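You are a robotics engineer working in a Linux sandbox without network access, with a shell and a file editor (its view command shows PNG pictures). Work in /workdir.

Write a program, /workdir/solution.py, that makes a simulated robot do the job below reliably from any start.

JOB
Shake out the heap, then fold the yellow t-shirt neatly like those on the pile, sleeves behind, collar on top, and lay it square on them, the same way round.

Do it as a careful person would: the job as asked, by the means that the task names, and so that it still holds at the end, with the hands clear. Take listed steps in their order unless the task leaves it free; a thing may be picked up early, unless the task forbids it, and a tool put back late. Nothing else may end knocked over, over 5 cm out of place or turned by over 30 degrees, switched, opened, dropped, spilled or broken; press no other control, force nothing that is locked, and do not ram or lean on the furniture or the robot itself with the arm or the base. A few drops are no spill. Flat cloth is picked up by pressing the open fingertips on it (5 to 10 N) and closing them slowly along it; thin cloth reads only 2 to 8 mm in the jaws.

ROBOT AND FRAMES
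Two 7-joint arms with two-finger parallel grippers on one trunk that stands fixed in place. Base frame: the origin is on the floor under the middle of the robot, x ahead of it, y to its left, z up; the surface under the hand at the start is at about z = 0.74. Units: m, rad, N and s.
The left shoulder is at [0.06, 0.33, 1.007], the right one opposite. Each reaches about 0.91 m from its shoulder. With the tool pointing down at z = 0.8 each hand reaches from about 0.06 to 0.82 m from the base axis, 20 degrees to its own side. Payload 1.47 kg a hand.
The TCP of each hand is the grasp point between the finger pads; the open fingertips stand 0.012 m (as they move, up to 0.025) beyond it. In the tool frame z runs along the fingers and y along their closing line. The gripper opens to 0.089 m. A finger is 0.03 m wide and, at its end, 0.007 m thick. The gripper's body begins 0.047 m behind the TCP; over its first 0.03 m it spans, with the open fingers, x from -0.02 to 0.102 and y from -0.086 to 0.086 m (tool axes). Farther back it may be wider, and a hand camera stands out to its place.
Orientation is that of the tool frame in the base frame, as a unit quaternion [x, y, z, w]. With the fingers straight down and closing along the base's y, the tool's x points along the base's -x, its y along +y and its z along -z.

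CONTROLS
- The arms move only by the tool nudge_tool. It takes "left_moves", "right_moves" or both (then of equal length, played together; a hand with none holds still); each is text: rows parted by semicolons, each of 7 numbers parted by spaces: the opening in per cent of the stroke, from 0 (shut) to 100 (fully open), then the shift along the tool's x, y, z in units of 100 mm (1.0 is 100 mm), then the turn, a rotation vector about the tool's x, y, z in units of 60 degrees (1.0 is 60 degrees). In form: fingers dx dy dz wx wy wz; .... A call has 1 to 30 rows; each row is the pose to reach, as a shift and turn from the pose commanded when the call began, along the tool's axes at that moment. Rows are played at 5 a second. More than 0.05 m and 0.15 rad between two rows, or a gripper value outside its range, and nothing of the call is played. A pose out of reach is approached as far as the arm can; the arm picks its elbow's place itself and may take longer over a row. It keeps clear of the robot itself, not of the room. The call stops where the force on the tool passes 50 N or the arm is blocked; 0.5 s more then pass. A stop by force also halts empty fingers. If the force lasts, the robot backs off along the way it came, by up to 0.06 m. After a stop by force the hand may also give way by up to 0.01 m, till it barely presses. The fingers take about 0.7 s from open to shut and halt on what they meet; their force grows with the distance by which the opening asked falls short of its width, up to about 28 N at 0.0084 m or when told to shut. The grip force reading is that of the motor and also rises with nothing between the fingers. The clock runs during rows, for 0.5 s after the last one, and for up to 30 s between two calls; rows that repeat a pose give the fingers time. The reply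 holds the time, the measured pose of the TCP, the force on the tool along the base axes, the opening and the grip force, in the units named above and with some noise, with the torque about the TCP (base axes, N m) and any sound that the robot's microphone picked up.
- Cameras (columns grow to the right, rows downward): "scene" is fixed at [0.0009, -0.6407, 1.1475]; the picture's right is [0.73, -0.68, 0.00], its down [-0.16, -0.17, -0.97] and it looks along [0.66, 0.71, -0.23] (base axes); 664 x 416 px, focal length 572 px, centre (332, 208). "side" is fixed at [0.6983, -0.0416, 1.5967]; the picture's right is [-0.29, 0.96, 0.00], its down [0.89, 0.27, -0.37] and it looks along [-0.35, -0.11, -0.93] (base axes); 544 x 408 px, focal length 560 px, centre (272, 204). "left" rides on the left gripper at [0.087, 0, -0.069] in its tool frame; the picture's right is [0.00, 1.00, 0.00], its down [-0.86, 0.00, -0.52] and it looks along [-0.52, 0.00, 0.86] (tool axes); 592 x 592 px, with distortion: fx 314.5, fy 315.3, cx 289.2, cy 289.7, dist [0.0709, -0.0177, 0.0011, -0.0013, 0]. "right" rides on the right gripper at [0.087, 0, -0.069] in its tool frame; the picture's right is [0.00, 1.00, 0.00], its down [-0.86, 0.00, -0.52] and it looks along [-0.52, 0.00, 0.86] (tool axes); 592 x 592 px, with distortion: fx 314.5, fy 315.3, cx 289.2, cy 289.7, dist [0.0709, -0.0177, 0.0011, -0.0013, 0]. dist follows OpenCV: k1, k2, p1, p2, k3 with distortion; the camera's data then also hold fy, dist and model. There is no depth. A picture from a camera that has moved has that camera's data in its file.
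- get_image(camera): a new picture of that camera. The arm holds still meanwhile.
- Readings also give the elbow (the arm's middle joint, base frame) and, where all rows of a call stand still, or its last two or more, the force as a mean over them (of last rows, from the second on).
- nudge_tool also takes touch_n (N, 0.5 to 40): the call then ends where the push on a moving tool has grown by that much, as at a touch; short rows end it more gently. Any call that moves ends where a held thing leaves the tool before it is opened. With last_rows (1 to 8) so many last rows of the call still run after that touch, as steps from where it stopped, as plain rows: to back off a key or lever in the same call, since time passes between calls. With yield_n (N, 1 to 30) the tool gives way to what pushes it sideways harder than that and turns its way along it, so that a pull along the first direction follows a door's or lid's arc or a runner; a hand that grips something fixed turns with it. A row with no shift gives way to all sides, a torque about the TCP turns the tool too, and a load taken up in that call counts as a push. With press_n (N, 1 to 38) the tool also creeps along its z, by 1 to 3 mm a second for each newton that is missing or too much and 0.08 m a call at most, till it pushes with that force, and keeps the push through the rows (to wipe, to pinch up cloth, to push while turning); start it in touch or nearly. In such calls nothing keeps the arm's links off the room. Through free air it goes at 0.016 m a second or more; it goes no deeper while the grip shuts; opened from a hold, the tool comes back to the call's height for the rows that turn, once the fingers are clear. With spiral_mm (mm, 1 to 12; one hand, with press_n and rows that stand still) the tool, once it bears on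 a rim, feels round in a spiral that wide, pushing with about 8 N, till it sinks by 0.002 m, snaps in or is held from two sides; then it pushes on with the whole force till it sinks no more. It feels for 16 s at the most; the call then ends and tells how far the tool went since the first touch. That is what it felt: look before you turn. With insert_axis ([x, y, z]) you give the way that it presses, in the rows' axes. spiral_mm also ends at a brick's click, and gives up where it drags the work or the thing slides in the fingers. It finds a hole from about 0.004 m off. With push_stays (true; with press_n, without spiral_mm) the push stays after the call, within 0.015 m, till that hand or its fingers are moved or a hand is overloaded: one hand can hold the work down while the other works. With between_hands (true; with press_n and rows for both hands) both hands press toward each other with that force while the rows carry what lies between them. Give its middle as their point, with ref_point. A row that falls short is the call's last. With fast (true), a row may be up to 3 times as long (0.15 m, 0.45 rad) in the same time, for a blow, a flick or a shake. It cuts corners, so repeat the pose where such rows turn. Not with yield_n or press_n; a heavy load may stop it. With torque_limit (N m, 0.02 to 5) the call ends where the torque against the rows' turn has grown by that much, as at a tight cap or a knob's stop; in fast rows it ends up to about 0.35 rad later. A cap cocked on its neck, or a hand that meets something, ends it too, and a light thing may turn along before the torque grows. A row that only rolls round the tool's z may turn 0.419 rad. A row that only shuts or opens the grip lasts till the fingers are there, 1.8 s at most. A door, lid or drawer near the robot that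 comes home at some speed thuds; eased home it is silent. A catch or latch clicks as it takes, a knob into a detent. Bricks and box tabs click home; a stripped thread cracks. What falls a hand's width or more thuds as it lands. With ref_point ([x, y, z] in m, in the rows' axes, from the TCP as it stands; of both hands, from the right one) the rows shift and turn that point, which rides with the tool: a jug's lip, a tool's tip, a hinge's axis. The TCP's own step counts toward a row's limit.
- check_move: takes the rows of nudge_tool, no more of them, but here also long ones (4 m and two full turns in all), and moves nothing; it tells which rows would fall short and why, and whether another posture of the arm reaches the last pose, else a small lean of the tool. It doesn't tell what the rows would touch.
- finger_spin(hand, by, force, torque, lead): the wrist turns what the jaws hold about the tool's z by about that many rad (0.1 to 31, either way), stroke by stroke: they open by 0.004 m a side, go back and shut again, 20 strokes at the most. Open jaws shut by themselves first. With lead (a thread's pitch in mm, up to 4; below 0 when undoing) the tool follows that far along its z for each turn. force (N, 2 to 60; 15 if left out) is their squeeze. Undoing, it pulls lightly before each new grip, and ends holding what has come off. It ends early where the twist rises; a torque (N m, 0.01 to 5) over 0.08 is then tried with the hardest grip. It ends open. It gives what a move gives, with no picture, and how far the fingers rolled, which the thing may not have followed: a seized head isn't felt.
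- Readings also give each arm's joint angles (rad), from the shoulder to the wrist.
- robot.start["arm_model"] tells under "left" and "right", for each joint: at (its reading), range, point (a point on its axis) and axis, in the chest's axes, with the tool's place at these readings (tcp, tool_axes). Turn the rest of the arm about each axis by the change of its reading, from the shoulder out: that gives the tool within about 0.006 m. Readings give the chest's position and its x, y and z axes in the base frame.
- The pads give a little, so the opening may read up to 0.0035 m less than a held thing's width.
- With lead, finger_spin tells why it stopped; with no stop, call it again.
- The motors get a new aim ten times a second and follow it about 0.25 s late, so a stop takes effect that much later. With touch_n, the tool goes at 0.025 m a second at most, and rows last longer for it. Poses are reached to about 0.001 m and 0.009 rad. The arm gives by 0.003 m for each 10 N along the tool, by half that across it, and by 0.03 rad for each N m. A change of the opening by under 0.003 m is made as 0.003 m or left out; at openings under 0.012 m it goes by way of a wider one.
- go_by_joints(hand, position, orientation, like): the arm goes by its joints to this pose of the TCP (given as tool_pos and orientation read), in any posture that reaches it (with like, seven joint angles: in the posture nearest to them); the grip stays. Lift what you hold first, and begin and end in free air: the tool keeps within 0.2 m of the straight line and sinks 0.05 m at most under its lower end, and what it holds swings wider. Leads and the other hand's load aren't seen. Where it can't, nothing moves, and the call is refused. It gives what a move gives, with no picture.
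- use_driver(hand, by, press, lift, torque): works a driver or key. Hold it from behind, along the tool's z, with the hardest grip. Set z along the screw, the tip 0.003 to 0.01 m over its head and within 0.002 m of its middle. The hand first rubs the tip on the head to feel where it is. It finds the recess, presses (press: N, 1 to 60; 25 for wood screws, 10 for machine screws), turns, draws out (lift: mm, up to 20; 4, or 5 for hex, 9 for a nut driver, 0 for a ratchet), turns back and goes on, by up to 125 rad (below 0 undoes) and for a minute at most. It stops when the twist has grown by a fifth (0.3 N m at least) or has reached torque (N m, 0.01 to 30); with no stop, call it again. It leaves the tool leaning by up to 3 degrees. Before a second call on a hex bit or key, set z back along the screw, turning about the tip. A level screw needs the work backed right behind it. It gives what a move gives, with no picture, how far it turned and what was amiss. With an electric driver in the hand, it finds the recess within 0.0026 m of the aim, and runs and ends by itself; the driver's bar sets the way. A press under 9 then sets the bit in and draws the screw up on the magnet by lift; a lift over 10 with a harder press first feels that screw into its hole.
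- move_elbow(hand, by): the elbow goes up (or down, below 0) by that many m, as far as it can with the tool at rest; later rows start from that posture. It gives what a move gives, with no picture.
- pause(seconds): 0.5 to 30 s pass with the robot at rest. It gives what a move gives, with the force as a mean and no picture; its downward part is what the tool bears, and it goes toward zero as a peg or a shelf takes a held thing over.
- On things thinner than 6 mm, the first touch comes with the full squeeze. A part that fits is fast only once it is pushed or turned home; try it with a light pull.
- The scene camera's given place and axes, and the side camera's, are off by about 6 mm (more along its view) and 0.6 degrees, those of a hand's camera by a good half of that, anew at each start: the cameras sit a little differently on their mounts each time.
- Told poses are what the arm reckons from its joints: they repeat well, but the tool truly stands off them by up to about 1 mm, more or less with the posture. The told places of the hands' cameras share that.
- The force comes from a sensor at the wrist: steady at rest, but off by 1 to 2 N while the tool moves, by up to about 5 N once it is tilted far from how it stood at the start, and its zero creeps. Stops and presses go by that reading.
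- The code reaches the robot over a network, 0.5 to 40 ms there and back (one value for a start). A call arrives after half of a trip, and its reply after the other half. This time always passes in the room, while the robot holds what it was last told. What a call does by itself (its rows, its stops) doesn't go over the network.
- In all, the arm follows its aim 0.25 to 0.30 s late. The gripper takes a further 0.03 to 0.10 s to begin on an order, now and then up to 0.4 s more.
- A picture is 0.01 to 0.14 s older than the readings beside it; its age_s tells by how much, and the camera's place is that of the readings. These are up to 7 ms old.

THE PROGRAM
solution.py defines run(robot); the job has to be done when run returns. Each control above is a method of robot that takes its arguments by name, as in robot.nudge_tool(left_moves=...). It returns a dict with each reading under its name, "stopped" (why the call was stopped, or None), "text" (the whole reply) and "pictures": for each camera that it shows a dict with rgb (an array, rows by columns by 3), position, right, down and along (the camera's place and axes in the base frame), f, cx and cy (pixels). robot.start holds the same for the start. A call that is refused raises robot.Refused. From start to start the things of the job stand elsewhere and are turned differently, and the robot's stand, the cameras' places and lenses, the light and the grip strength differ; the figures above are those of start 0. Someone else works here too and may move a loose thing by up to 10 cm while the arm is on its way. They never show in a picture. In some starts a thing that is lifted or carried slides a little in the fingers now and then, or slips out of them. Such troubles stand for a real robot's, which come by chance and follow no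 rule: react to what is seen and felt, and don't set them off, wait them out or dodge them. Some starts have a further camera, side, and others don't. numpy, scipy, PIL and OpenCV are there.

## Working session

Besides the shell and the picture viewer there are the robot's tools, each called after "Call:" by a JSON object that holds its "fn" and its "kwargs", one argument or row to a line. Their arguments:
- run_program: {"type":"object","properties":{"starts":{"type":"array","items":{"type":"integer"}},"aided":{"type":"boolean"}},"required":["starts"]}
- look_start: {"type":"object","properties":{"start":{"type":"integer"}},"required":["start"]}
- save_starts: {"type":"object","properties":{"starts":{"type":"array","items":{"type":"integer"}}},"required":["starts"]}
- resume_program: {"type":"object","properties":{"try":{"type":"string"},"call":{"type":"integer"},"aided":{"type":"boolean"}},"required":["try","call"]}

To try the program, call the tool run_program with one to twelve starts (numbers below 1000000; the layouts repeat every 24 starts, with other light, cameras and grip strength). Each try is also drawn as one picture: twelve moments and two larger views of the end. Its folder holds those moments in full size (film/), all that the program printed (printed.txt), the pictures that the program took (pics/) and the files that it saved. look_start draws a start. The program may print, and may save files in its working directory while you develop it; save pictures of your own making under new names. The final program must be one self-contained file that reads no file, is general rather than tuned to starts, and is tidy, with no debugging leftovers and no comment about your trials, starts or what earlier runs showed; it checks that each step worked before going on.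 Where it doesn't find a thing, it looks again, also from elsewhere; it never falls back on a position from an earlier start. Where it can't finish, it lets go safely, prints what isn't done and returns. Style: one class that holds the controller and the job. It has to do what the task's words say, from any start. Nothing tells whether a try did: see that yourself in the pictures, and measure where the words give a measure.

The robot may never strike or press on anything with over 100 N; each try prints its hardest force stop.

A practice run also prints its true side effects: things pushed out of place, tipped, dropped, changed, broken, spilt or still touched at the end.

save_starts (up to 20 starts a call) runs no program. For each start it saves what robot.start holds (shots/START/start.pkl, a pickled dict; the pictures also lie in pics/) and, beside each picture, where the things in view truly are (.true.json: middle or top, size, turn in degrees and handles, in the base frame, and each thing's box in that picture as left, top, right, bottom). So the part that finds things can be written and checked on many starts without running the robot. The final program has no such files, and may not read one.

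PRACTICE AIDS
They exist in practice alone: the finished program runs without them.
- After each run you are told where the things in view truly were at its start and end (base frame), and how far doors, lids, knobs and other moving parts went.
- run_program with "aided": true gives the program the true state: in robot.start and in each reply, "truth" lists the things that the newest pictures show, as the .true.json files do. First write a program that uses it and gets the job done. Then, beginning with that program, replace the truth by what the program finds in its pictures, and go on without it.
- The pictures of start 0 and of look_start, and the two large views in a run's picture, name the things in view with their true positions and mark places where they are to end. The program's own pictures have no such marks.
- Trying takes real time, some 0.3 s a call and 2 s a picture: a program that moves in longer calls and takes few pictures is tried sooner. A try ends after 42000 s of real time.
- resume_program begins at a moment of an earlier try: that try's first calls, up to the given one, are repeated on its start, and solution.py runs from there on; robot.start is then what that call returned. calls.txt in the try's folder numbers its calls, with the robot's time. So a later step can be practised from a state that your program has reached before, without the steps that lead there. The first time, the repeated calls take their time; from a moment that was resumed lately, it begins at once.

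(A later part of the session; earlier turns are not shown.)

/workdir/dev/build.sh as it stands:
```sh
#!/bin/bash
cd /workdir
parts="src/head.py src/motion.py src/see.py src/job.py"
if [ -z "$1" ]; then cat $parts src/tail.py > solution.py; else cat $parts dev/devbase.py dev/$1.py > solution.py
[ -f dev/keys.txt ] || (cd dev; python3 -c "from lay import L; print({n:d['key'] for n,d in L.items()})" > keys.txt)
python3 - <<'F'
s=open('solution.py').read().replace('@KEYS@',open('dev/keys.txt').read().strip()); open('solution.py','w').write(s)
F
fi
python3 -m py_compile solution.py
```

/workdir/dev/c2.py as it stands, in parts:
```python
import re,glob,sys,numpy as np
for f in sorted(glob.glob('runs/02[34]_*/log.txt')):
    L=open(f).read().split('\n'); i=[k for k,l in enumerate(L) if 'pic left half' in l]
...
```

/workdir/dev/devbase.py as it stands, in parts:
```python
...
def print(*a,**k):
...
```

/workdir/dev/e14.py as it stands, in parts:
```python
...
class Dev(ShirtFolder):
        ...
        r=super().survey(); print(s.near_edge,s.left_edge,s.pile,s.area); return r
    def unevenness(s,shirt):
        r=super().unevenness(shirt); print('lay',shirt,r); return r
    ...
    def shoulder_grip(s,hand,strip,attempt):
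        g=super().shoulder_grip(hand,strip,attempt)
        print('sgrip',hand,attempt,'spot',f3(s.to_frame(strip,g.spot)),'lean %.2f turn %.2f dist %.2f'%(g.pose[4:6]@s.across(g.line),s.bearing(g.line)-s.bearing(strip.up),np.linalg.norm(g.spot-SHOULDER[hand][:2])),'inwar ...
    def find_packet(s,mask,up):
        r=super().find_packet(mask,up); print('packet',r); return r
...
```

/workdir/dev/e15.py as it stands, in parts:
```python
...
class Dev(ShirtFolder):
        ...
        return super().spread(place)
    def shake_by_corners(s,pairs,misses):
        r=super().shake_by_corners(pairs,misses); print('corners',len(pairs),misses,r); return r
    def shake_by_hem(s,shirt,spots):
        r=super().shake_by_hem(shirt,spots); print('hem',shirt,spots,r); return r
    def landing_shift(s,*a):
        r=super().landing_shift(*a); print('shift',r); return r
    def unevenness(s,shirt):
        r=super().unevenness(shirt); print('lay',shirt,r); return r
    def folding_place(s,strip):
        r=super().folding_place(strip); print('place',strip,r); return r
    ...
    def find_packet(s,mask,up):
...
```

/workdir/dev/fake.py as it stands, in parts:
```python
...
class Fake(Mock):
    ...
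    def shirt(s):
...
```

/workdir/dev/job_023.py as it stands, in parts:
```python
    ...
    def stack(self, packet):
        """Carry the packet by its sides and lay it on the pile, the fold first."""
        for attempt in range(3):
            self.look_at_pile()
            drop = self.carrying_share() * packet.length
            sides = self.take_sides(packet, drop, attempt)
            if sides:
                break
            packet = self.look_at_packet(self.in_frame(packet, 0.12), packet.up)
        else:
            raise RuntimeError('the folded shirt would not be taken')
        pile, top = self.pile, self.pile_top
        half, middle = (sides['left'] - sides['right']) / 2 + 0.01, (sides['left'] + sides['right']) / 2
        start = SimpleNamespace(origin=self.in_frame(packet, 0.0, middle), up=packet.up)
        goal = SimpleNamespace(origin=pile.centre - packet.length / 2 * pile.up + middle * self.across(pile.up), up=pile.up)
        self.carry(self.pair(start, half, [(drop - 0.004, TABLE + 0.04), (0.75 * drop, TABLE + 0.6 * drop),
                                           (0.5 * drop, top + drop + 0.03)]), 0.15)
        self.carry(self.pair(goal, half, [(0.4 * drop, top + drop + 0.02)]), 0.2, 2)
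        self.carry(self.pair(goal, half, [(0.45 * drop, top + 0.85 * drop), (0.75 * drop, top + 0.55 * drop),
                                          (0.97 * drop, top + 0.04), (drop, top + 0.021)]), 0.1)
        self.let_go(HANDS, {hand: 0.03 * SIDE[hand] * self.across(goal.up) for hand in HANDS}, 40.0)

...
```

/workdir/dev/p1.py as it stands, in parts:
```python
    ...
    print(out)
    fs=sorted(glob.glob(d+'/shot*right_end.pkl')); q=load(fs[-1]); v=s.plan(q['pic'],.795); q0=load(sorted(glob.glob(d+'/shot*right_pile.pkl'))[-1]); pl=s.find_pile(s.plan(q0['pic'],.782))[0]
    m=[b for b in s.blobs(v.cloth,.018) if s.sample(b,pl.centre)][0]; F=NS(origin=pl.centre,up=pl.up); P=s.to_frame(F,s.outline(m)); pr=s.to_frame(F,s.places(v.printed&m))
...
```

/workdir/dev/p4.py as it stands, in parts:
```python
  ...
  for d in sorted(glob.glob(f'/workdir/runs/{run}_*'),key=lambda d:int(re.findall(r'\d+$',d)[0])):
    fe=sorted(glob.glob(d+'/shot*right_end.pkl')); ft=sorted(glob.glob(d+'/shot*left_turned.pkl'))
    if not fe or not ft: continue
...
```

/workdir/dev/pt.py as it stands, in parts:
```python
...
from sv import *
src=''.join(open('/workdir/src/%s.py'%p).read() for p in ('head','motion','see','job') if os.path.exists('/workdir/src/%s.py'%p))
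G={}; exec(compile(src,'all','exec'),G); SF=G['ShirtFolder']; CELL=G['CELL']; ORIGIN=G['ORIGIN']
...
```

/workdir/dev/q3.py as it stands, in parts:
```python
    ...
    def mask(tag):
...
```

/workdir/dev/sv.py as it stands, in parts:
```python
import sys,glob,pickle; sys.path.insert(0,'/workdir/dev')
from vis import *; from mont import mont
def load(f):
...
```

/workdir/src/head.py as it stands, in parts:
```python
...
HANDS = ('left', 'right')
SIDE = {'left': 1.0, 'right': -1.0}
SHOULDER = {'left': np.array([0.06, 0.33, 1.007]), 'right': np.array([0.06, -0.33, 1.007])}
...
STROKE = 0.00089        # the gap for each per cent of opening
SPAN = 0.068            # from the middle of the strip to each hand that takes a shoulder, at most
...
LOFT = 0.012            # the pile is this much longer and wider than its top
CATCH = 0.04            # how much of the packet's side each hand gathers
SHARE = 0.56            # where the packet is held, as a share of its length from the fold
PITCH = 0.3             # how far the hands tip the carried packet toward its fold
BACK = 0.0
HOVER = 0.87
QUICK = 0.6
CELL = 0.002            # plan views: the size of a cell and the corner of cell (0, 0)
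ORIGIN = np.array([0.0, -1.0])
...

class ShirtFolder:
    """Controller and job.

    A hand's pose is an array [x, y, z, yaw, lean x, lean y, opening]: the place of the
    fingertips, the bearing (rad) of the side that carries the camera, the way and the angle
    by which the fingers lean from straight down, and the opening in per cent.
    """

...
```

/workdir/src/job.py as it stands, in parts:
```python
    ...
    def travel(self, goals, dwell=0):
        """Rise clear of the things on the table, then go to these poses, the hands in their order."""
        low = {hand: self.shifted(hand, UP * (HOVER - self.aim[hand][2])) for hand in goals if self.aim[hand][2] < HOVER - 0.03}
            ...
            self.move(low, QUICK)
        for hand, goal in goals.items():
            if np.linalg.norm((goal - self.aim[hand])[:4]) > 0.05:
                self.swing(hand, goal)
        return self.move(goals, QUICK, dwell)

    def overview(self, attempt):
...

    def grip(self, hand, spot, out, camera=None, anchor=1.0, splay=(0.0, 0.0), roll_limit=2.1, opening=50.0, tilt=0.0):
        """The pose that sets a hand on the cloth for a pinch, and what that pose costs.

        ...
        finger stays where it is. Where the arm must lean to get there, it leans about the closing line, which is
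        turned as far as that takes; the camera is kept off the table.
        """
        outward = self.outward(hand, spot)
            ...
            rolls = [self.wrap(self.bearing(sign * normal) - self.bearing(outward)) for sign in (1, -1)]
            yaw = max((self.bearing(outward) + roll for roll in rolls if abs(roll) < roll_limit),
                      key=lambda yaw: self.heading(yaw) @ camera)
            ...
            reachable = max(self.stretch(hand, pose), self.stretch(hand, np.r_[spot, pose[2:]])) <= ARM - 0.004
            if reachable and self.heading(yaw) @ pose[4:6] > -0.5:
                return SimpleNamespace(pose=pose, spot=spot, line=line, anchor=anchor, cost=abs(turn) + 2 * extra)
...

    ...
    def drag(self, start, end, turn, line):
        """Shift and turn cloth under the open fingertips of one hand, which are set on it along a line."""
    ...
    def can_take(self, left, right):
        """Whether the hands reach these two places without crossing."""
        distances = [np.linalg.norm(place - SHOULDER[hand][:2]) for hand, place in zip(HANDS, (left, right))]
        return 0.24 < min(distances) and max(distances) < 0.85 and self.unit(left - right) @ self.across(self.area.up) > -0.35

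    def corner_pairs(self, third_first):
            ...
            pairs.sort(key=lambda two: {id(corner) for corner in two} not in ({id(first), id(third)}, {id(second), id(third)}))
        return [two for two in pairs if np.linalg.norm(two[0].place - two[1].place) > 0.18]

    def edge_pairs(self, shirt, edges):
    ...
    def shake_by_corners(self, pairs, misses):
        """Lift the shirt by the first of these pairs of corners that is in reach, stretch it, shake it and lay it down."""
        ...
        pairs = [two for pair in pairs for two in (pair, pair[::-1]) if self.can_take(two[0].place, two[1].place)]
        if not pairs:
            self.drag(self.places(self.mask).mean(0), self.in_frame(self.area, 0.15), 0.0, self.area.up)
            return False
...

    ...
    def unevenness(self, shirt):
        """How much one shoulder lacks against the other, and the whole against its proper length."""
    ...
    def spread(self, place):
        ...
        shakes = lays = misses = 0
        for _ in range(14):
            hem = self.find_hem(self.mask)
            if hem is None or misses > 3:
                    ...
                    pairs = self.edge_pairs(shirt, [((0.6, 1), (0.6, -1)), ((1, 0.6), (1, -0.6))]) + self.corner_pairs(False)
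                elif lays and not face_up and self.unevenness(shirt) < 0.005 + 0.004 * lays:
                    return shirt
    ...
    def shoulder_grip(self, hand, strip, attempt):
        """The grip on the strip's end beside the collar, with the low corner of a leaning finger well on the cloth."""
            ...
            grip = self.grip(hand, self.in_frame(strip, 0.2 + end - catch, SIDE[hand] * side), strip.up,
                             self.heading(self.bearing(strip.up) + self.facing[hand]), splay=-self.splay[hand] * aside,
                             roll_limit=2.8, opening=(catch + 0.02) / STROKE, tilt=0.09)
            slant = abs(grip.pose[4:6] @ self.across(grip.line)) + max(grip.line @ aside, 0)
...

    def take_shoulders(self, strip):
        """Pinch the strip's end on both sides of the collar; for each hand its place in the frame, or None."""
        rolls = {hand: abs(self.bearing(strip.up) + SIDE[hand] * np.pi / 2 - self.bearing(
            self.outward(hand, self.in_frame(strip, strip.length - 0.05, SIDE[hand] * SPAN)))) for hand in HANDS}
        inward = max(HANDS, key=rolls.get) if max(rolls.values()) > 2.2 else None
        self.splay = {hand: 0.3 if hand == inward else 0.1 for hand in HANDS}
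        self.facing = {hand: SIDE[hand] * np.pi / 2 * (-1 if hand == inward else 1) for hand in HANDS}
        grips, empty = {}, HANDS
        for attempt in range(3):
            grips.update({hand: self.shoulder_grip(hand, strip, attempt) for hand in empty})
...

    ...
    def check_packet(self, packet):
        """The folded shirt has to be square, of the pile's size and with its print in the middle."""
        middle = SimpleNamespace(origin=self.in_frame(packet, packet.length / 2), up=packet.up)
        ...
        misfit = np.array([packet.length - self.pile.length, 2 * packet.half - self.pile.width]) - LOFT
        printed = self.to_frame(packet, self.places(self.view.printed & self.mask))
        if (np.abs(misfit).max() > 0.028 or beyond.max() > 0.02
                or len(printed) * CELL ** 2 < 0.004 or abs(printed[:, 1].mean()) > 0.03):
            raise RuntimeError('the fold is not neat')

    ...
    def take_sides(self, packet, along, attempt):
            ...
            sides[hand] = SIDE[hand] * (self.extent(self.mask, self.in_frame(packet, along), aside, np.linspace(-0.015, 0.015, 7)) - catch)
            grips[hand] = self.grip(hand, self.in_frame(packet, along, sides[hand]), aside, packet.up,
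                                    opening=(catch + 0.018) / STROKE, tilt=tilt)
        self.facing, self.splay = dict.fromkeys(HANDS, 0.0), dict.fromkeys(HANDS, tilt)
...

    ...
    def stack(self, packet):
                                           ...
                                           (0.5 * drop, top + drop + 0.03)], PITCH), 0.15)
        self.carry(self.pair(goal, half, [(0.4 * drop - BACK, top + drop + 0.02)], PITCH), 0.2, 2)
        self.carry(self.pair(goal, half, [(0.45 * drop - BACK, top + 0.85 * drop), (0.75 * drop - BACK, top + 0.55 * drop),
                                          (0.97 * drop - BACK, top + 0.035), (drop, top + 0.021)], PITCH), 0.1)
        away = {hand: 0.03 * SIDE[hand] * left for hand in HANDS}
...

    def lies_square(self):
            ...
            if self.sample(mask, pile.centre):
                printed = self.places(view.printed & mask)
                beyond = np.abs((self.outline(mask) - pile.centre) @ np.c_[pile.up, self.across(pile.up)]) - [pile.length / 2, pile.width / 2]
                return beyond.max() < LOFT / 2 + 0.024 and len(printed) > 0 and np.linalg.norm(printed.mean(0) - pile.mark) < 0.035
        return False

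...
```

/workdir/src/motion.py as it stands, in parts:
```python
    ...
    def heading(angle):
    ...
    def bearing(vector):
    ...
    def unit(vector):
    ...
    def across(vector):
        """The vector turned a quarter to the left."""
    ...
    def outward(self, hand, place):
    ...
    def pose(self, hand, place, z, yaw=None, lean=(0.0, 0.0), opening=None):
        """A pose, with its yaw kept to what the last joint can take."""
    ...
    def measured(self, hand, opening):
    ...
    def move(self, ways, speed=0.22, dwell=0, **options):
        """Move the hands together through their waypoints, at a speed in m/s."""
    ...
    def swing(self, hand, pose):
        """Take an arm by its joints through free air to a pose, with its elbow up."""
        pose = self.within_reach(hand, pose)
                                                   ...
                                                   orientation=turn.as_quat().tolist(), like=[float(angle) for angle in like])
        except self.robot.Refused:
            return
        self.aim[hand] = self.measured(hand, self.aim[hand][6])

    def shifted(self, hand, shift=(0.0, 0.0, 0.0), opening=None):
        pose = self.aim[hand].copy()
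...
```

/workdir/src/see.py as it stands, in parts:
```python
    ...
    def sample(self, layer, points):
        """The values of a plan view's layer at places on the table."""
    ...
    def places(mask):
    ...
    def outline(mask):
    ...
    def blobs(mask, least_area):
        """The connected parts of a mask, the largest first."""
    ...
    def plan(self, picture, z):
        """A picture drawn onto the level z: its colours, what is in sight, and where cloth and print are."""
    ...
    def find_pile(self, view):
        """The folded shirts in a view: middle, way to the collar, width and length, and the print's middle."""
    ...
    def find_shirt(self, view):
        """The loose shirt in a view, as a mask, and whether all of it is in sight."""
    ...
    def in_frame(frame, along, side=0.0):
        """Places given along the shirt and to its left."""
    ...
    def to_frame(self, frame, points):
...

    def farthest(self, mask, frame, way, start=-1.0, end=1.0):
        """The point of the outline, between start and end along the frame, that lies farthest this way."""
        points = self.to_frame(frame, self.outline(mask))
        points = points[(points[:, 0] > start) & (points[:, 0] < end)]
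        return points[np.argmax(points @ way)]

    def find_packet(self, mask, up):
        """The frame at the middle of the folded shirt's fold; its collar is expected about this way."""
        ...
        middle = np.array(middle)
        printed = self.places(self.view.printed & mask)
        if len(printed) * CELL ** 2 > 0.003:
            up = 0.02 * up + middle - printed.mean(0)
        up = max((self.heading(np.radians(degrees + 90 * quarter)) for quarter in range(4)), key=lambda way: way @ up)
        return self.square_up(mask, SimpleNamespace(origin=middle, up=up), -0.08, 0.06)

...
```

```bash
cd /workdir && cat > dev/c3.py <<'E'
import sys,glob,re,types; sys.path.insert(0,'/workdir/dev')
from sv import load
import numpy as np, cv2, pickle
from types import SimpleNamespace as NS
src=''.join(open('/workdir/src/%s.py'%n).read() for n in('head','motion','see','job')); G={}; exec(src,G)
S=G['ShirtFolder']; CELL=G['CELL']
def shape(s,view,mask,up):
    pts=s.places(max(s.blobs(view.printed&mask,0.001),key=np.sum))
    mid,sides,deg=cv2.minAreaRect(pts.astype(np.float32)); area=len(pts)*CELL**2
    return 'pr %.3f %.3f area %.1f fill %.2f ang %3.0f'%(min(sides),max(sides),area*1e4,area/((sides[0]+CELL)*(sides[1]+CELL)),(deg-np.degrees(s.bearing(up))+45)%90-45)
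for d in sorted(glob.glob('/workdir/runs/02[234]_*')):
    log=open(d+'/log.txt').read()
    m=re.search(r'print: (\S+) (\S+) namespace\(centre=array\(\[ *(\S+) *, *(\S+) *\]\), up=array\(\[ *(\S+) *, *(\S+) *\]\), width=np.float64\((\S+)\), length=np.float64\((\S+)\)',log)
    if not m: continue
    v=[float(x) for x in m.groups()]
    s=S.__new__(S); s.near_edge,s.left_edge=v[:2]; s.pile=NS(centre=np.array(v[2:4]),up=np.array(v[4:6]),width=v[6],length=v[7]); s.pile_top=0.782
    out=d[-12:].replace('start','')
    fs=sorted(glob.glob(d+'/shot*right_pile.pkl'))
    view=s.plan(load(fs[0])['pic'],0.782); p=s.find_pile(view)
    if p: s.pile=min(p,key=lambda p:np.linalg.norm(p.centre-s.pile.centre))
    m0=[b for b in s.blobs(view.cloth,0.018) if s.sample(b,s.pile.centre)][0]
    out+=' P '+shape(s,view,m0,s.pile.up)[15:24]
    es=sorted(glob.glob(d+'/shot*right_end.pkl'))
    fs=[f for f in sorted(glob.glob(d+'/shot*left_turned.pkl')) if not es or f<es[0]]
    if not fs: continue
    s.view=s.plan(load(fs[-1])['pic'],0.752); s.mask,_=s.find_shirt(s.view); pk=s.find_packet(s.mask,np.array([1.,0]))
    out+=' | T '+shape(s,s.view,s.mask,pk.up)+' cover %.2f'%(s.mask.sum()*CELL**2/(pk.length*2*pk.half))
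    if es:
        view=s.plan(load(es[0])['pic'],0.795); m0=[b for b in s.blobs(view.cloth,0.018) if s.sample(b,s.pile.centre)][0]
        out+=' | E '+shape(s,view,m0,s.pile.up)
    print(out)
E
python3 dev/c3.py
```

```text
022_146 P area 76.7 | T pr 0.094 0.094 area 82.6 fill 0.90 ang  -1 cover 0.94 | E pr 0.085 0.095 area 78.4 fill 0.93 ang   0
022_147 P area 75.5 | T pr 0.089 0.091 area 76.8 fill 0.90 ang  -1 cover 0.94 | E pr 0.092 0.096 area 82.1 fill 0.89 ang  -5
022_148 P area 77.2 | T pr 0.090 0.092 area 81.4 fill 0.94 ang  -1 cover 0.96 | E pr 0.088 0.093 area 77.2 fill 0.90 ang   1
022_150 P area 89.5 | T pr 0.092 0.094 area 76.7 fill 0.85 ang   2 cover 0.95 | E pr 0.093 0.095 area 82.6 fill 0.90 ang   8
022_151 P area 75.6 | T pr 0.088 0.096 area 78.2 fill 0.89 ang  -2 cover 0.93 | E pr 0.091 0.093 area 81.4 fill 0.91 ang  -2
022_154 P area 75.7 | T pr 0.094 0.094 area 81.2 fill 0.88 ang  -4 cover 0.94 | E pr 0.091 0.095 area 78.3 fill 0.87 ang  -6
022_156 P area 78.8 | T pr 0.094 0.097 area 81.0 fill 0.85 ang   4 cover 0.95 | E pr 0.098 0.099 area 89.4 fill 0.88 ang   7
022_159 P area 77.4 | T pr 0.086 0.099 area 72.8 fill 0.82 ang  -8 cover 0.94 | E pr 0.091 0.096 area 80.5 fill 0.88 ang  -4
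022_160 P area 80.2 | T pr 0.090 0.095 area 80.7 fill 0.90 ang  -7 cover 0.92 | E pr 0.095 0.096 area 85.2 fill 0.90 ang  -2
022_163 P area 75.1 | T pr 0.092 0.094 area 83.3 fill 0.92 ang  -5 cover 0.95 | E pr 0.095 0.096 area 84.0 fill 0.88 ang  -2
022_166 P area 77.6 | T pr 0.090 0.094 area 74.2 fill 0.84 ang   1 cover 0.93 | E pr 0.084 0.092 area 73.3 fill 0.90 ang   7
023_168 P area 78.1 | T pr 0.093 0.094 area 80.8 fill 0.89 ang   5 cover 0.95 | E pr 0.095 0.097 area 85.5 fill 0.89 ang   3
023_171 P area 77.2 | T pr 0.095 0.095 area 85.6 fill 0.91 ang   1 cover 0.94 | E pr 0.097 0.099 area 87.6 fill 0.88 ang   1
023_176 P area 77.2 | T pr 0.091 0.098 area 80.1 fill 0.86 ang   1 cover 0.95 | E pr 0.096 0.098 area 84.8 fill 0.87 ang  -6
023_177 P area 76.3 | T pr 0.086 0.094 area 77.4 fill 0.92 ang   1 cover 0.94 | E pr 0.098 0.103 area 94.5 fill 0.90 ang   1
023_179 P area 75.7 | T pr 0.092 0.092 area 83.3 fill 0.94 ang  -3 cover 0.95 | E pr 0.096 0.100 area 87.7 fill 0.89 ang  -4
023_180 P area 76.8 | T pr 0.088 0.094 area 71.6 fill 0.83 ang   7 cover 0.94 | E pr 0.089 0.098 area 80.7 fill 0.88 ang   9
023_185 P area 78.4 | T pr 0.088 0.100 area 76.8 fill 0.83 ang   9 cover 0.95 | E pr 0.089 0.095 area 71.0 fill 0.81 ang   1
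023_186 P area 77.2 | T pr 0.093 0.096 area 82.5 fill 0.88 ang  -6 cover 0.95 | E pr 0.094 0.098 area 87.6 fill 0.91 ang -10
023_187 P area 77.6 | T pr 0.091 0.094 area 82.4 fill 0.92 ang  -2 cover 0.95 | E pr 0.093 0.095 area 83.8 fill 0.91 ang  -2
023_189 P area 76.0 | T pr 0.091 0.094 area 79.1 fill 0.89 ang  -4 cover 0.93 | E pr 0.092 0.094 area 79.5 fill 0.88 ang  -6
023_190 P area 76.2 | T pr 0.092 0.095 area 80.8 fill 0.89 ang  -0 cover 0.95 | E pr 0.092 0.094 area 82.6 fill 0.91 ang   2
023_191 P area 75.2 | T pr 0.088 0.100 area 79.0 fill 0.86 ang  -0 cover 0.94 | E pr 0.095 0.100 area 88.7 fill 0.90 ang   2
024_192 P area 76.9 | T pr 0.092 0.093 area 77.4 fill 0.86 ang  -4 cover 0.95 | E pr 0.091 0.094 area 80.9 fill 0.91 ang  -4
024_195 P area 77.9 | T pr 0.090 0.093 area 79.8 fill 0.91 ang  -0 cover 0.93 | E pr 0.092 0.094 area 81.0 fill 0.90 ang   5
024_200 P area 75.9 | T pr 0.094 0.095 area 83.9 fill 0.90 ang   4 cover 0.92 | E pr 0.095 0.099 area 84.8 fill 0.87 ang   3
024_201 P area 74.5 | T pr 0.093 0.094 area 84.0 fill 0.92 ang  -0 cover 0.94 | E pr 0.091 0.094 area 80.6 fill 0.90 ang  -1
024_203 P area 77.0 | T pr 0.094 0.104 area 86.0 fill 0.85 ang  -4 cover 0.92 | E pr 0.093 0.094 area 82.0 fill 0.90 ang  -3
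024_204 P area 78.0 | T pr 0.088 0.092 area 74.2 fill 0.88 ang   6 cover 0.93 | E pr 0.089 0.094 area 75.9 fill 0.87 ang  -1
024_209 P area 77.1 | T pr 0.090 0.096 area 80.0 fill 0.89 ang  -1 cover 0.93 | E pr 0.094 0.102 area 85.6 fill 0.86 ang  -4
024_210 P area 76.3 | T pr 0.092 0.094 area 80.0 fill 0.88 ang  -5 cover 0.92 | E pr 0.089 0.093 area 77.8 fill 0.91 ang  -4
024_211 P area 77.9 | T pr 0.079 0.098 area 64.3 fill 0.79 ang  -6 cover 0.87 | E pr 0.069 0.108 area 61.8 fill 0.79 ang  -7
024_213 P area 77.3 | T pr 0.092 0.092 area 82.0 fill 0.93 ang  -3 cover 0.94 | E pr 0.093 0.093 area 82.2 fill 0.92 ang  -2
024_214 P area 76.5 | T pr 0.086 0.099 area 67.8 fill 0.76 ang -10 cover 0.95 | E pr 0.084 0.106 area 73.2 fill 0.79 ang -11
024_215 P area 78.7 | T pr 0.090 0.094 area 82.8 fill 0.94 ang  -3 cover 0.95 | E pr 0.093 0.095 area 84.0 fill 0.91 ang  -2
```

```bash
cd /workdir && cp src/job.py dev/job_024.py && python3 - <<'E'
import re
def sub(path, old, new):
    s=open(path).read(); assert s.count(old)==1,(path,old,s.count(old)); open(path,'w').write(s.replace(old,new))
H,M,S,J=('src/%s.py'%n for n in('head','motion','see','job'))
sub(H,"CATCH = 0.04            #","CATCH = 0.042           #")
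sub(H,"SHARE = 0.56","SHARE = 0.57")
sub(H,"PITCH = 0.3","PITCH = 0.2")
sub(H,"BACK = 0.0\nHOVER = 0.87\nQUICK = 0.6\n","HOVER = 0.87            # the fingertips cross the table at this height at least\nQUICK = 0.6             # the speed in free air\n")
sub(M,'''"""Take an arm by its joints through free air to a pose, with its elbow up."""''','''"""Take an arm by its joints through free air to a pose, with its elbow up; False where there is no way."""''')
sub(M,'''        except self.robot.Refused:
            return
        self.aim[hand] = self.measured(hand, self.aim[hand][6])
''','''        except self.robot.Refused:
            return False
        self.aim[hand] = self.measured(hand, self.aim[hand][6])
        return not self.reading['stopped']
''')
sub(J,'''        """Rise clear of the things on the table, then go to these poses, the hands in their order."""''',
'''        """Rise clear of the things on the table, then go to these poses; feel the way where an arm can't swing there."""''')
sub(J,'''        for hand, goal in goals.items():
            if np.linalg.norm((goal - self.aim[hand])[:4]) > 0.05:
                self.swing(hand, goal)
        return self.move(goals, QUICK, dwell)
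''','''        waiting = [hand for hand, goal in goals.items() if np.linalg.norm((goal - self.aim[hand])[:4]) > 0.05]
        for _ in range(2):
            waiting = [hand for hand in waiting if not self.swing(hand, goals[hand])]
        return self.move(goals, dwell=dwell, touch_n=10) if waiting else self.move(goals, QUICK, dwell)
''')
sub(J,'''    def grip(self, hand, spot, out, camera=None, anchor=1.0, splay=(0.0, 0.0), roll_limit=2.1, opening=50.0, tilt=0.0):''',
'''    def grip(self, hand, spot, out, camera=None, insist=False, anchor=1.0, splay=(0.0, 0.0), opening=50.0, tilt=0.0):''')
sub(J,'''        turned as far as that takes; the camera is kept off the table.
''','''        turned as far as that takes. The camera is kept off the table, and on the side given where the wrist easily
        allows that, or in any case when this is insisted on.
''')
sub(J,'''if abs(roll) < roll_limit),''','''if abs(roll) < (2.7 if insist else 2.1)),''')
sub(J,'''            if reachable and self.heading(yaw) @ pose[4:6] > -0.5:''','''            if reachable and self.heading(yaw) @ pose[4:6] > -0.5 and (self.heading(yaw) @ camera > 0 or not insist):''')
sub(J,'''        """Whether the hands reach these two places without crossing."""
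        distances = [np.linalg.norm(place - SHOULDER[hand][:2]) for hand, place in zip(HANDS, (left, right))]
        return 0.24 < min(distances) and max(distances) < 0.85 and self.unit(left - right) @ self.across(self.area.up) > -0.35
''','''        """Whether the hands reach these two places without meeting or crossing."""
        distances = [np.linalg.norm(place - SHOULDER[hand][:2]) for hand, place in zip(HANDS, (left, right))]
        return (0.24 < min(distances) and max(distances) < 0.85 and np.linalg.norm(left - right) > 0.21
                and self.unit(left - right) @ self.across(self.area.up) > -0.35)

    @staticmethod
    def crowded(left, right):
        """Whether, seen from above, the arms come close to each other on their ways to these two places."""
        arms = [np.linspace(SHOULDER[hand][:2], place, 30) for hand, place in zip(HANDS, (left, right))]
        return np.linalg.norm(arms[0][:, None] - arms[1], axis=-1).min() < 0.1
''')
sub(J,'''        return [two for two in pairs if np.linalg.norm(two[0].place - two[1].place) > 0.18]
''','''        return pairs
''')
sub(J,'''        if not pairs:
            self.drag(''','''        pairs.sort(key=lambda two: self.crowded(two[0].place, two[1].place))
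        if not pairs:
            self.drag(''')
sub(J,"        for _ in range(14):\n            hem =","        for _ in range(18):\n            hem =")
sub(J,'''elif lays and not face_up and self.unevenness(shirt) < 0.005 + 0.004 * lays:''','''elif lays and not face_up and shirt.up @ self.area.up > 0.95 and self.unevenness(shirt) < 0.005 + 0.004 * lays:''')
sub(J,'''                             self.heading(self.bearing(strip.up) + self.facing[hand]), splay=-self.splay[hand] * aside,
                             roll_limit=2.8, opening=(catch + 0.02) / STROKE, tilt=0.09)''','''                             self.heading(self.bearing(strip.up) + self.facing[hand]), insist=True,
                             splay=-self.splay[hand] * aside, opening=(catch + 0.02) / STROKE, tilt=0.09)''')
sub(J,'''    def take_shoulders(self, strip):
        """Pinch the strip's end on both sides of the collar; for each hand its place in the frame, or None."""
        rolls = {hand: abs(self.bearing(strip.up) + SIDE[hand] * np.pi / 2 - self.bearing(
            self.outward(hand, self.in_frame(strip, strip.length - 0.05, SIDE[hand] * SPAN)))) for hand in HANDS}
        inward = max(HANDS, key=rolls.get) if max(rolls.values()) > 2.2 else None
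        self.splay = {hand: 0.3 if hand == inward else 0.1 for hand in HANDS}
        self.facing = {hand: SIDE[hand] * np.pi / 2 * (-1 if hand == inward else 1) for hand in HANDS}
        grips, empty = {}, HANDS
''','''    def face_shoulders(self, strip):
        """Choose the cameras' sides for taking the shoulders: outward, or for one hand inward where its wrist needs that."""
        rolls = {hand: abs(self.bearing(strip.up) + SIDE[hand] * np.pi / 2 - self.bearing(
            self.outward(hand, self.in_frame(strip, strip.length - 0.05, SIDE[hand] * SPAN)))) for hand in HANDS}
        for inward in (None, max(HANDS, key=rolls.get)):
            self.splay = {hand: 0.3 if hand == inward else 0.1 for hand in HANDS}
            self.facing = {hand: SIDE[hand] * np.pi / 2 * (-1 if hand == inward else 1) for hand in HANDS}
            if max(rolls.values()) < 2.2 and all(np.isfinite(self.shoulder_grip(hand, strip, 0).cost) for hand in HANDS):
                return

    def take_shoulders(self, strip):
        """Pinch the strip's end on both sides of the collar; for each hand its place in the frame, or None."""
        self.face_shoulders(strip)
        grips, empty = {}, HANDS
''')
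sub(J,'''        """The folded shirt has to be square, of the pile's size and with its print in the middle."""''','''        """The folded shirt has to be square and of the pile's size, with its print smooth and in the middle."""''')
sub(J,'''        printed = self.to_frame(packet, self.places(self.view.printed & self.mask))
        if (np.abs(misfit).max() > 0.028 or beyond.max() > 0.02
                or len(printed) * CELL ** 2 < 0.004 or abs(printed[:, 1].mean()) > 0.03):
''','''        mark, squareness = self.find_print(self.view, self.mask)
        if np.abs(misfit).max() > 0.028 or beyond.max() > 0.02 or squareness < 0.8 or abs(self.to_frame(packet, mark)[1]) > 0.03:
''')
sub(J,'''aside, packet.up,
                                    opening=''','''aside, packet.up, insist=True,
                                    opening=''')
sub(J,'''[(0.4 * drop - BACK, top + drop + 0.02)]''','''[(0.4 * drop, top + drop + 0.02)]''')
sub(J,'''[(0.45 * drop - BACK, top + 0.85 * drop), (0.75 * drop - BACK, top + 0.55 * drop),
                                          (0.97 * drop - BACK, top + 0.035)''','''[(0.45 * drop, top + 0.85 * drop), (0.75 * drop, top + 0.55 * drop),
                                          (0.97 * drop, top + 0.035)''')
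sub(J,'''                printed = self.places(view.printed & mask)
                beyond =''','''                mark, squareness = self.find_print(view, mask)
                beyond =''')
sub(J,'''and len(printed) > 0 and np.linalg.norm(printed.mean(0) - pile.mark) < 0.035''','''and squareness > 0.76 and np.linalg.norm(mark - pile.mark) < 0.035''')
sub(S,'''    def find_packet(self, mask, up):''','''    def find_print(self, view, mask):
        """The middle of the print on some cloth, and how well it fills its rectangle, which creases spoil; 0 where none shows."""
        for patch in self.blobs(view.printed & mask, 0.004):
            points = self.places(patch)
            sides = np.array(cv2.minAreaRect(points.astype(np.float32))[1])
            return points.mean(0), len(points) / np.prod(sides / CELL + 1)
        return None, 0.0

    def find_packet(self, mask, up):''')
sub(S,'''        printed = self.places(self.view.printed & mask)
        if len(printed) * CELL ** 2 > 0.003:
            up = 0.02 * up + middle - printed.mean(0)
''','''        mark, squareness = self.find_print(self.view, mask)
        if squareness:
            up = 0.02 * up + middle - mark
''')
sub(S,'''    def farthest(self, mask, frame, way, start=-1.0, end=1.0):
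        """The point of the outline, between start and end along the frame, that lies farthest this way."""
        points = self.to_frame(frame, self.outline(mask))
        points = points[(points[:, 0] > start) & (points[:, 0] < end)]
''','''    def farthest(self, mask, frame, way):
        """The point of the outline that lies farthest this way, both in a frame."""
        points = self.to_frame(frame, self.outline(mask))
''')
E
grep -n "farthest(" src/*.py; cat dev/fake.py
```

```text
src/job.py:281:        return [[SimpleNamespace(place=self.in_frame(shirt, *self.farthest(self.mask, shirt, way)),
src/job.py:319:            spots[hand] = self.in_frame(shirt, *self.farthest(self.mask, shirt, [-1, side]) + [depth, -side * 0.018])
src/see.py:194:    def farthest(self, mask, frame, way):
from mock import *
import cv2,os,collections
from types import SimpleNamespace
from lay import L
EDGE={19:(.48,.306),0:(.33,.26),1:(.526,.2),12:(.23,.258),13:(.334,.306),14:(.534,.254),16:(.436,.26),2:(.674,.212),20:(.434,.208),3:(.534,.262),5:(.478,.216),8:(.736,.258),9:(.386,.208),10:(.68,.21),4:(.5,.21)}
PILE={14:((.77,-.16),28),22:((.70,-.30),-33)}
HEAP=np.array([(0,.125),(.03,.075),(.06,.08),(.085,0),(.06,-.07),(.035,-.09),(0,-.125),(-.09,-.05),(-.07,.02),(-.075,.07)])
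def sym(p): p=np.array(p,float); return np.r_[p,p[::-1]*[1,-1]]
SH={'lay1':sym([(0,.16),(.25,.16),(.31,.24),(.3,.14)]),'lay2':sym([(0,.16),(.27,.16),(.265,.2),(.32,.245),(.385,.14),(.44,.055),(.425,0)]),
    'side':sym([(0,.09),(.42,.09),(.44,.055),(.425,0)]),'half':sym([(.22,.09),(.42,.09),(.44,.055),(.425,0)])}
SH['side1']=SH['side']; SH['lay3']=SH['lay4']=SH['lay2']
HF=sym([(0,.09),(.2,.12),(.27,.15),(.265,.2),(.32,.235),(.385,.14),(.44,.055),(.425,0)])
SH['hem-1']=np.r_[SH['lay2'][:7],HF[8:]]; SH['hem1']=HF; SH['side-1']=np.r_[HF[:8],SH['side'][4:]]
class Fake(Mock):
    def __init__(s,n):
        super().__init__(n); s.n=n; d=L[n]
        s.pc,a=PILE[n] if n in PILE else (d['pile'][0]['centre'][:2],d['pile'][0]['yaw']+90); s.pc=np.array(s.pc); s.pa=np.radians(a)
        s.le,s.ne=EDGE.get(n,(s.pc[1]+0.68,0.25)); s.state_fn=None
    def shirt(s):
        tag=s.dev.robot.tag; D=s.dev; s.up=False; k=s.count
        if tag=='over' or k['shake_by_corners']==0:
            c=np.array(L[s.n]['heap'][0]['own_corners'])[2:,:2]; u=c[0]-c[1]; u/=np.linalg.norm(u); return c.mean(0)+[.01,0]+HEAP@np.array([[u[1],-u[0]],u])
        if k['shake_by_hem']==0: return D.in_frame(D.area,.03+SH['lay1'][:,0],SH['lay1'][:,1])
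        if k['fold_over']<4:
            sh=SH[['lay2','hem-1','hem1','side-1','side1'][k['fold_over']]]; return D.in_frame(D.area,sh[:,0],sh[:,1])
        F=s.frame or D.area
        if k['take_shoulders']==0: return D.in_frame(F,SH['side'][:,0],SH['side'][:,1])
        if k['take_sides']==0:
            s.up=[D.in_frame(F,.17),F.up]; return D.in_frame(F,.44-SH['half'][:,0],SH['half'][:,1])
    def get_image(s,camera):
        if camera not in s.arm: return {'pictures':{camera:{'rgb':np.zeros((4,4,3),np.uint8)}}}
        x,R,_,_=s.arm[camera].fk(s.q[camera]); c,sn=np.cos(np.radians(31.2)),np.sin(np.radians(31.2))
        p=dict(position=x+R@[.087,0,-.069],right=R@[0,1.,0],down=R@[-c,0,-sn],along=R@[-sn,0,c],f=314.5,cx=289.2,cy=289.7)
        def px(P,z):
            d=np.c_[P,np.full(len(P),z)]-p['position']; w=np.maximum(d@p['along'],.05); return np.int32(np.c_[p['cx']+p['f']*(d@p['right'])/w,p['cy']+p['f']*(d@p['down'])/w]*16)
        im=np.full((592,592,3),190,np.uint8); fill=lambda P,z,col:cv2.fillPoly(im,[px(np.array(P),z)],col,cv2.LINE_AA,4)
        fill([(s.ne,s.le),(1.1,s.le),(1.1,-.9),(s.ne,-.9)],.74,(100,100,100))
        sh=s.shirt()
        if sh is not None: fill(sh,.745,(235,220,110))
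        M=np.array([[np.cos(s.pa),np.sin(s.pa)],[-np.sin(s.pa),np.cos(s.pa)]]); sq=np.array([(1,1),(1,-1),(-1,-1),(-1,1)])
        fill(s.pc+sq*[.11,.09]@M,.782,(235,220,110))
        for i in range(5):
            for j in range(5): fill(s.pc+(sq*.009+[-.056+(i-2)*.018,(j-2)*.018])@M,.782,(220,100,100) if (i+j)%2 else (120,140,220))
        if s.up:
            for i in range(5):
                for j in range(5): fill(s.dev.in_frame(SimpleNamespace(origin=s.up[0],up=s.up[1]),(i-2)*.018+sq[:,0]*.009,(j-2)*.018+sq[:,1]*.009),.745,(220,100,100) if (i+j)%2 else (120,140,220))
        p['rgb']=im; return {'pictures':{camera:p},'truth':None}
def trial(n):
    os.makedirs('/tmp/mock/%d'%n,exist_ok=True); os.chdir('/tmp/mock/%d'%n); os.system('rm -f log.txt *.pkl')
    g={}; exec(compile(open('/workdir/solution.py').read(),'/workdir/solution.py','exec'),g); m=Fake(n)
    init=g['Dev'].__init__
    def hook(self,r): init(self,r); m.dev=self
    m.count=collections.Counter(); m.frame=None
    def counted(name):
        f=getattr(g['Dev'],name)
        def w(self,*a,**k):
            r=f(self,*a,**k); m.count[name]+=1
            if name=='drag':
                F=m.frame or self.area; t=a[2]/(1.05 if m.count['take_shoulders'] else 1); R=np.array([[np.cos(t),-np.sin(t)],[np.sin(t),np.cos(t)]])
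                m.frame=SimpleNamespace(origin=a[1]+R@(F.origin-a[0]),up=R@F.up); g['print']('DRAG',a[0].round(2),a[1].round(2),round(a[2],2))
            return r
        setattr(g['Dev'],name,w)
    for name in('shake_by_corners','shake_by_hem','fold_over','take_shoulders','take_sides','drag'): counted(name)
    g['Dev'].__init__=hook; g['run'](m); txt=open('log.txt').read()
    a=getattr(m.dev,'area',None)
    return '%d t=%.0f calls=%d clear=%.3f %s area %s\n'%(n,m.t,m.calls,m.minclear,sorted(set(c for c,_ in m.note)),a and (a.origin.round(2),round(np.degrees(m.dev.bearing(a.up)))))+''.join(l[:200]+'\n' for l in txt.split('\n') if '>>' in l or 'Not done' in l or 'failed' in l or 'sgrip' in l or 'DRAG' in l)+(txt[txt.index('Traceback'):][-600:] if 'Traceback' in txt else '')
if __name__=='__main__':
    from multiprocessing import Pool
    with Pool(2) as P:
        for r in P.imap(trial,[int(a) for a in sys.argv[1:]] or range(24)): print(r,end='')
```

```bash
cd /workdir && python3 - <<'E'
s=open('dev/e14.py').read()
s=s.replace("    def unevenness(","""    def shake_by_corners(s,pairs,misses):
        r=super().shake_by_corners(pairs,misses); print('corners',len(pairs),misses,r); return r
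    def shake_by_hem(s,shirt,spots):
        r=super().shake_by_hem(shirt,spots); print('hem',shirt,spots,r); return r
    def landing_shift(s,*a):
        r=super().landing_shift(*a); print('shift',r); return r
    def find_print(s,*a):
        r=super().find_print(*a); print('print',r); return r
    def unevenness(""")
s=s.replace("""        g=super().shoulder_grip(hand,strip,attempt)
""","""        g=super().shoulder_grip(hand,strip,attempt)
        if sys._getframe(1).f_code.co_name=='<genexpr>': return g
""")
open('dev/e14.py','w').write(s)
E
bash dev/build.sh e14 && cd dev && time OMP_NUM_THREADS=1 python3 fake.py 2>&1 | cut -c1-170
```

```text
0 t=250 calls=132 clear=0.002 [123, 124, 125, 126] area (array([0.33, 0.06]), 0)
  print: sgrip left 0 spot [0.409 0.060] lean -0.24 turn 0.45 dist 0.71 
  print: sgrip right 0 spot [0.410 -0.056] lean 0.38 turn -0.60 dist 0.76 
  print: DRAG [0.44 0.06] [0.45 0.06] -3.3
1 t=260 calls=141 clear=0.002 [108, 109, 110, 132, 133, 134, 135, 136] area (array([0.31, 0.24]), 0)
  print: DRAG [0.66 0.24] [0.65 0.17] -0.3
  print: sgrip left 0 spot [0.407 0.061] lean -0.15 turn 0.45 dist 0.67 
  print: sgrip right 0 spot [0.407 -0.062] lean 0.36 turn -0.15 dist 0.75 inward
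  print: DRAG [0.42 0.24] [0.43 0.24] -2.99
2 t=257 calls=139 clear=0.002 [107, 130, 131, 132, 133, 134] area (array([0.32, 0.46]), -23)
  print: DRAG [0.65 0.33] [0.63 0.29] -0.15
  print: sgrip left 0 spot [0.403 0.068] lean -0.10 turn 0.00 dist 0.65 
  print: sgrip right 0 spot [0.407 -0.064] lean 0.45 turn 0.00 dist 0.79 inward
  print: DRAG [0.42 0.42] [0.41 0.36] -3.14
3 t=253 calls=137 clear=-0.000 [104, 105, 106, 128, 129, 130, 131, 132] area (array([0.33, 0.23]), 0)
  print: DRAG [0.68 0.23] [0.67 0.16] -0.3
  print: sgrip left 0 spot [0.409 0.055] lean -0.22 turn 0.75 dist 0.70 
  print: sgrip right 0 spot [0.408 -0.061] lean 0.45 turn -0.15 dist 0.77 inward
  print: DRAG [0.44 0.23] [0.45 0.23] -2.98
4 t=253 calls=137 clear=-0.000 [104, 105, 106, 128, 129, 130, 131, 132] area (array([0.32, 0.18]), 0)
  print: DRAG [0.67 0.18] [0.66 0.12] -0.25
  print: sgrip left 0 spot [0.407 0.058] lean -0.23 turn 0.60 dist 0.69 
  print: sgrip right 0 spot [0.406 -0.063] lean 0.36 turn -0.15 dist 0.74 inward
  print: DRAG [0.43 0.17] [0.44 0.18] -3.04
5 t=247 calls=132 clear=0.001 [99, 100, 101, 123, 124, 125, 126, 127] area (array([0.31, 0.22]), -11)
  print: sgrip left 0 spot [0.405 0.064] lean -0.16 turn 0.30 dist 0.67 
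  print: sgrip right 0 spot [0.406 -0.062] lean 0.32 turn -0.30 dist 0.75 inward
  print: DRAG [0.41 0.19] [0.43 0.19] 3.3
6 t=253 calls=137 clear=-0.000 [104, 105, 106, 128, 129, 130, 131, 132] area (array([0.32, 0.21]), 0)
  print: DRAG [0.67 0.21] [0.66 0.14] -0.3
  print: sgrip left 0 spot [0.409 0.057] lean -0.23 turn 0.60 dist 0.69 
  print: sgrip right 0 spot [0.407 -0.063] lean 0.33 turn -0.15 dist 0.74 inward
  print: DRAG [0.43 0.21] [0.44 0.21] -2.99
7 t=258 calls=139 clear=-0.000 [106, 107, 108, 130, 131, 132, 133, 134] area (array([0.32, 0.11]), 0)
  print: DRAG [0.67 0.12] [0.67 0.08] -0.15
  print: sgrip left 0 spot [0.408 0.060] lean -0.20 turn 0.60 dist 0.70 
  print: sgrip right 0 spot [0.407 -0.061] lean 0.32 turn -0.30 dist 0.74 inward
  print: DRAG [0.43 0.11] [0.44 0.11] -3.14
8 t=275 calls=150 clear=0.000 [117, 141, 142, 143, 144, 145] area (array([0.35, 0.54]), -20)
  print: DRAG [0.43 0.51] [0.42 0.42] 0.36
  print: DRAG [0.68 0.43] [0.65 0.3 ] -0.51
  print: sgrip left 0 spot [0.403 0.068] lean -0.07 turn -0.75 dist 0.67 
  print: sgrip right 0 spot [0.410 -0.059] lean 0.66 turn 0.00 dist 0.82 inward
  print: DRAG [0.44 0.41] [0.45 0.34] -3.14
9 t=265 calls=143 clear=0.002 [134, 135, 136, 137, 138] area (array([0.32, 0.1 ]), 0)
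  print: DRAG [0.67 0.1 ] [0.67 0.08] -0.1
  print: sgrip left 0 spot [0.409 0.059] lean -0.24 turn 0.45 dist 0.70 
  print: sgrip right 0 spot [0.408 -0.060] lean 0.37 turn -0.30 dist 0.74 
  print: DRAG [0.43 0.1 ] [0.44 0.1 ] -3.2
10 t=260 calls=140 clear=0.002 [109, 110, 131, 132, 133, 134, 135] area (array([0.32, 0.45]), -11)
  print: DRAG [0.66 0.38] [0.61 0.26] -0.5
  print: sgrip left 0 spot [0.403 0.068] lean -0.10 turn 0.00 dist 0.63 
  print: sgrip right 0 spot [0.404 -0.067] lean 0.30 turn 0.00 dist 0.75 inward
  print: DRAG [0.42 0.42] [0.42 0.35] -2.77
11 t=260 calls=141 clear=-0.000 [108, 109, 110, 132, 133, 134, 135, 136] area (array([0.32, 0.17]), 0)
  print: DRAG [0.67 0.17] [0.67 0.12] -0.2
  print: sgrip left 0 spot [0.410 0.058] lean -0.20 turn 0.60 dist 0.69 
  print: sgrip right 0 spot [0.408 -0.061] lean 0.35 turn -0.30 dist 0.75 inward
  print: DRAG [0.43 0.17] [0.44 0.17] -3.09
12 t=258 calls=136 clear=0.002 [125, 126, 127] area (array([ 0.33, -0.05]), 0)
  print: sgrip left 0 spot [0.409 0.057] lean -0.42 turn 0.45 dist 0.75 
  print: sgrip right 0 spot [0.408 -0.060] lean 0.24 turn -0.45 dist 0.71 
  print: DRAG [ 0.44 -0.05] [ 0.45 -0.05] -3.3
13 t=283 calls=154 clear=0.002 [145, 146, 147, 148] area (array([0.36, 0.03]), 0)
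  print: DRAG [0.45 0.03] [0.43 0.  ] 0.11
  print: DRAG [0.68 0.03] [0.69 0.  ] -0.11
  print: sgrip left 0 spot [0.408 0.057] lean -0.36 turn 0.45 dist 0.74 
  print: sgrip right 0 spot [0.407 -0.058] lean 0.29 turn -0.60 dist 0.74 
  print: DRAG [0.44 0.  ] [0.48 0.03] -3.3
14 t=253 calls=137 clear=-0.000 [104, 105, 106, 128, 129, 130, 131, 132] area (array([0.33, 0.18]), 0)
  print: DRAG [0.68 0.18] [0.67 0.12] -0.25
  print: sgrip left 0 spot [0.406 0.058] lean -0.23 turn 0.60 dist 0.70 
  print: sgrip right 0 spot [0.406 -0.063] lean 0.39 turn -0.15 dist 0.75 inward
  print: DRAG [0.44 0.18] [0.45 0.18] -3.03
15 t=250 calls=132 clear=0.002 [123, 124, 125, 126] area (array([0.32, 0.07]), 0)
  print: sgrip left 0 spot [0.406 0.063] lean -0.25 turn 0.30 dist 0.70 
  print: sgrip right 0 spot [0.407 -0.056] lean 0.39 turn -0.45 dist 0.75 
  print: DRAG [0.43 0.07] [0.44 0.07] -3.3
16 t=278 calls=152 clear=0.002 [119, 120, 121, 143, 144, 145, 146, 147] area (array([0.37, 0.14]), 0)
  print: DRAG [0.46 0.14] [0.42 0.14] -0.0
  print: DRAG [0.68 0.14] [0.68 0.09] -0.2
  print: sgrip left 0 spot [0.409 0.055] lean -0.29 turn 0.60 dist 0.71 
  print: sgrip right 0 spot [0.407 -0.061] lean 0.35 turn -0.30 dist 0.75 inward
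  print: DRAG [0.44 0.14] [0.49 0.14] -3.09
17 t=264 calls=143 clear=-0.000 [134, 135, 136, 137, 138] area (array([0.32, 0.1 ]), 0)
  print: DRAG [0.67 0.1 ] [0.67 0.08] -0.1
  print: sgrip left 0 spot [0.408 0.059] lean -0.24 turn 0.45 dist 0.70 
  print: sgrip right 0 spot [0.409 -0.059] lean 0.30 turn -0.45 dist 0.74 
  print: DRAG [0.43 0.1 ] [0.44 0.1 ] -3.19
18 t=253 calls=137 clear=-0.000 [104, 105, 106, 128, 129, 130, 131, 132] area (array([0.32, 0.16]), 0)
  print: DRAG [0.67 0.17] [0.67 0.11] -0.2
  print: sgrip left 0 spot [0.410 0.058] lean -0.20 turn 0.60 dist 0.70 
  print: sgrip right 0 spot [0.408 -0.060] lean 0.42 turn -0.15 dist 0.75 inward
  print: DRAG [0.43 0.16] [0.44 0.16] -3.09
19 t=286 calls=154 clear=-0.007 [118, 119, 120, 145, 146, 147, 148] area (array([0.36, 0.2 ]), 0)
  print: DRAG [0.45 0.2 ] [0.44 0.15] 0.18
  print: DRAG [0.69 0.2 ] [0.7  0.12] -0.28
  print: sgrip left 0 spot [0.408 0.056] lean -0.29 turn 0.60 dist 0.72 
  print: sgrip right 0 spot [0.409 -0.050] lean 0.37 turn -1.50 dist 0.80 
  print: DRAG [0.46 0.15] [0.48 0.2 ] -3.2
20 t=252 calls=134 clear=0.002 [125, 126, 127, 128, 129] area (array([0.32, 0.09]), 0)
  print: sgrip left 0 spot [0.405 0.064] lean -0.19 turn 0.30 dist 0.69 
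  print: sgrip right 0 spot [0.408 -0.057] lean 0.35 turn -0.60 dist 0.76 
  print: DRAG [0.43 0.09] [0.44 0.09] -3.3
21 t=258 calls=139 clear=-0.000 [106, 107, 108, 130, 131, 132, 133, 134] area (array([0.32, 0.12]), 0)
  print: DRAG [0.67 0.12] [0.67 0.08] -0.15
  print: sgrip left 0 spot [0.410 0.059] lean -0.30 turn 0.45 dist 0.70 
  print: sgrip right 0 spot [0.407 -0.061] lean 0.32 turn -0.30 dist 0.74 inward
  print: DRAG [0.43 0.12] [0.44 0.12] -3.14
22 t=248 calls=132 clear=0.001 [121, 122, 123, 124] area (array([0.32, 0.14]), -6)
  print: sgrip left 0 spot [0.407 0.061] lean -0.21 turn 0.45 dist 0.69 
  print: sgrip right 0 spot [0.408 -0.059] lean 0.36 turn -0.45 dist 0.76 
  print: DRAG [0.43 0.13] [0.44 0.13] 3.3
23 t=250 calls=132 clear=-0.000 [123, 124, 125, 126, 127] area (array([0.32, 0.05]), 0)
  print: sgrip left 0 spot [0.407 0.061] lean -0.28 turn 0.30 dist 0.70 
  print: sgrip right 0 spot [0.407 -0.057] lean 0.36 turn -0.45 dist 0.74 
  print: DRAG [0.43 0.05] [0.44 0.05] 3.29
real	1m25.637s
user	2m44.021s
sys	0m1.062s
```

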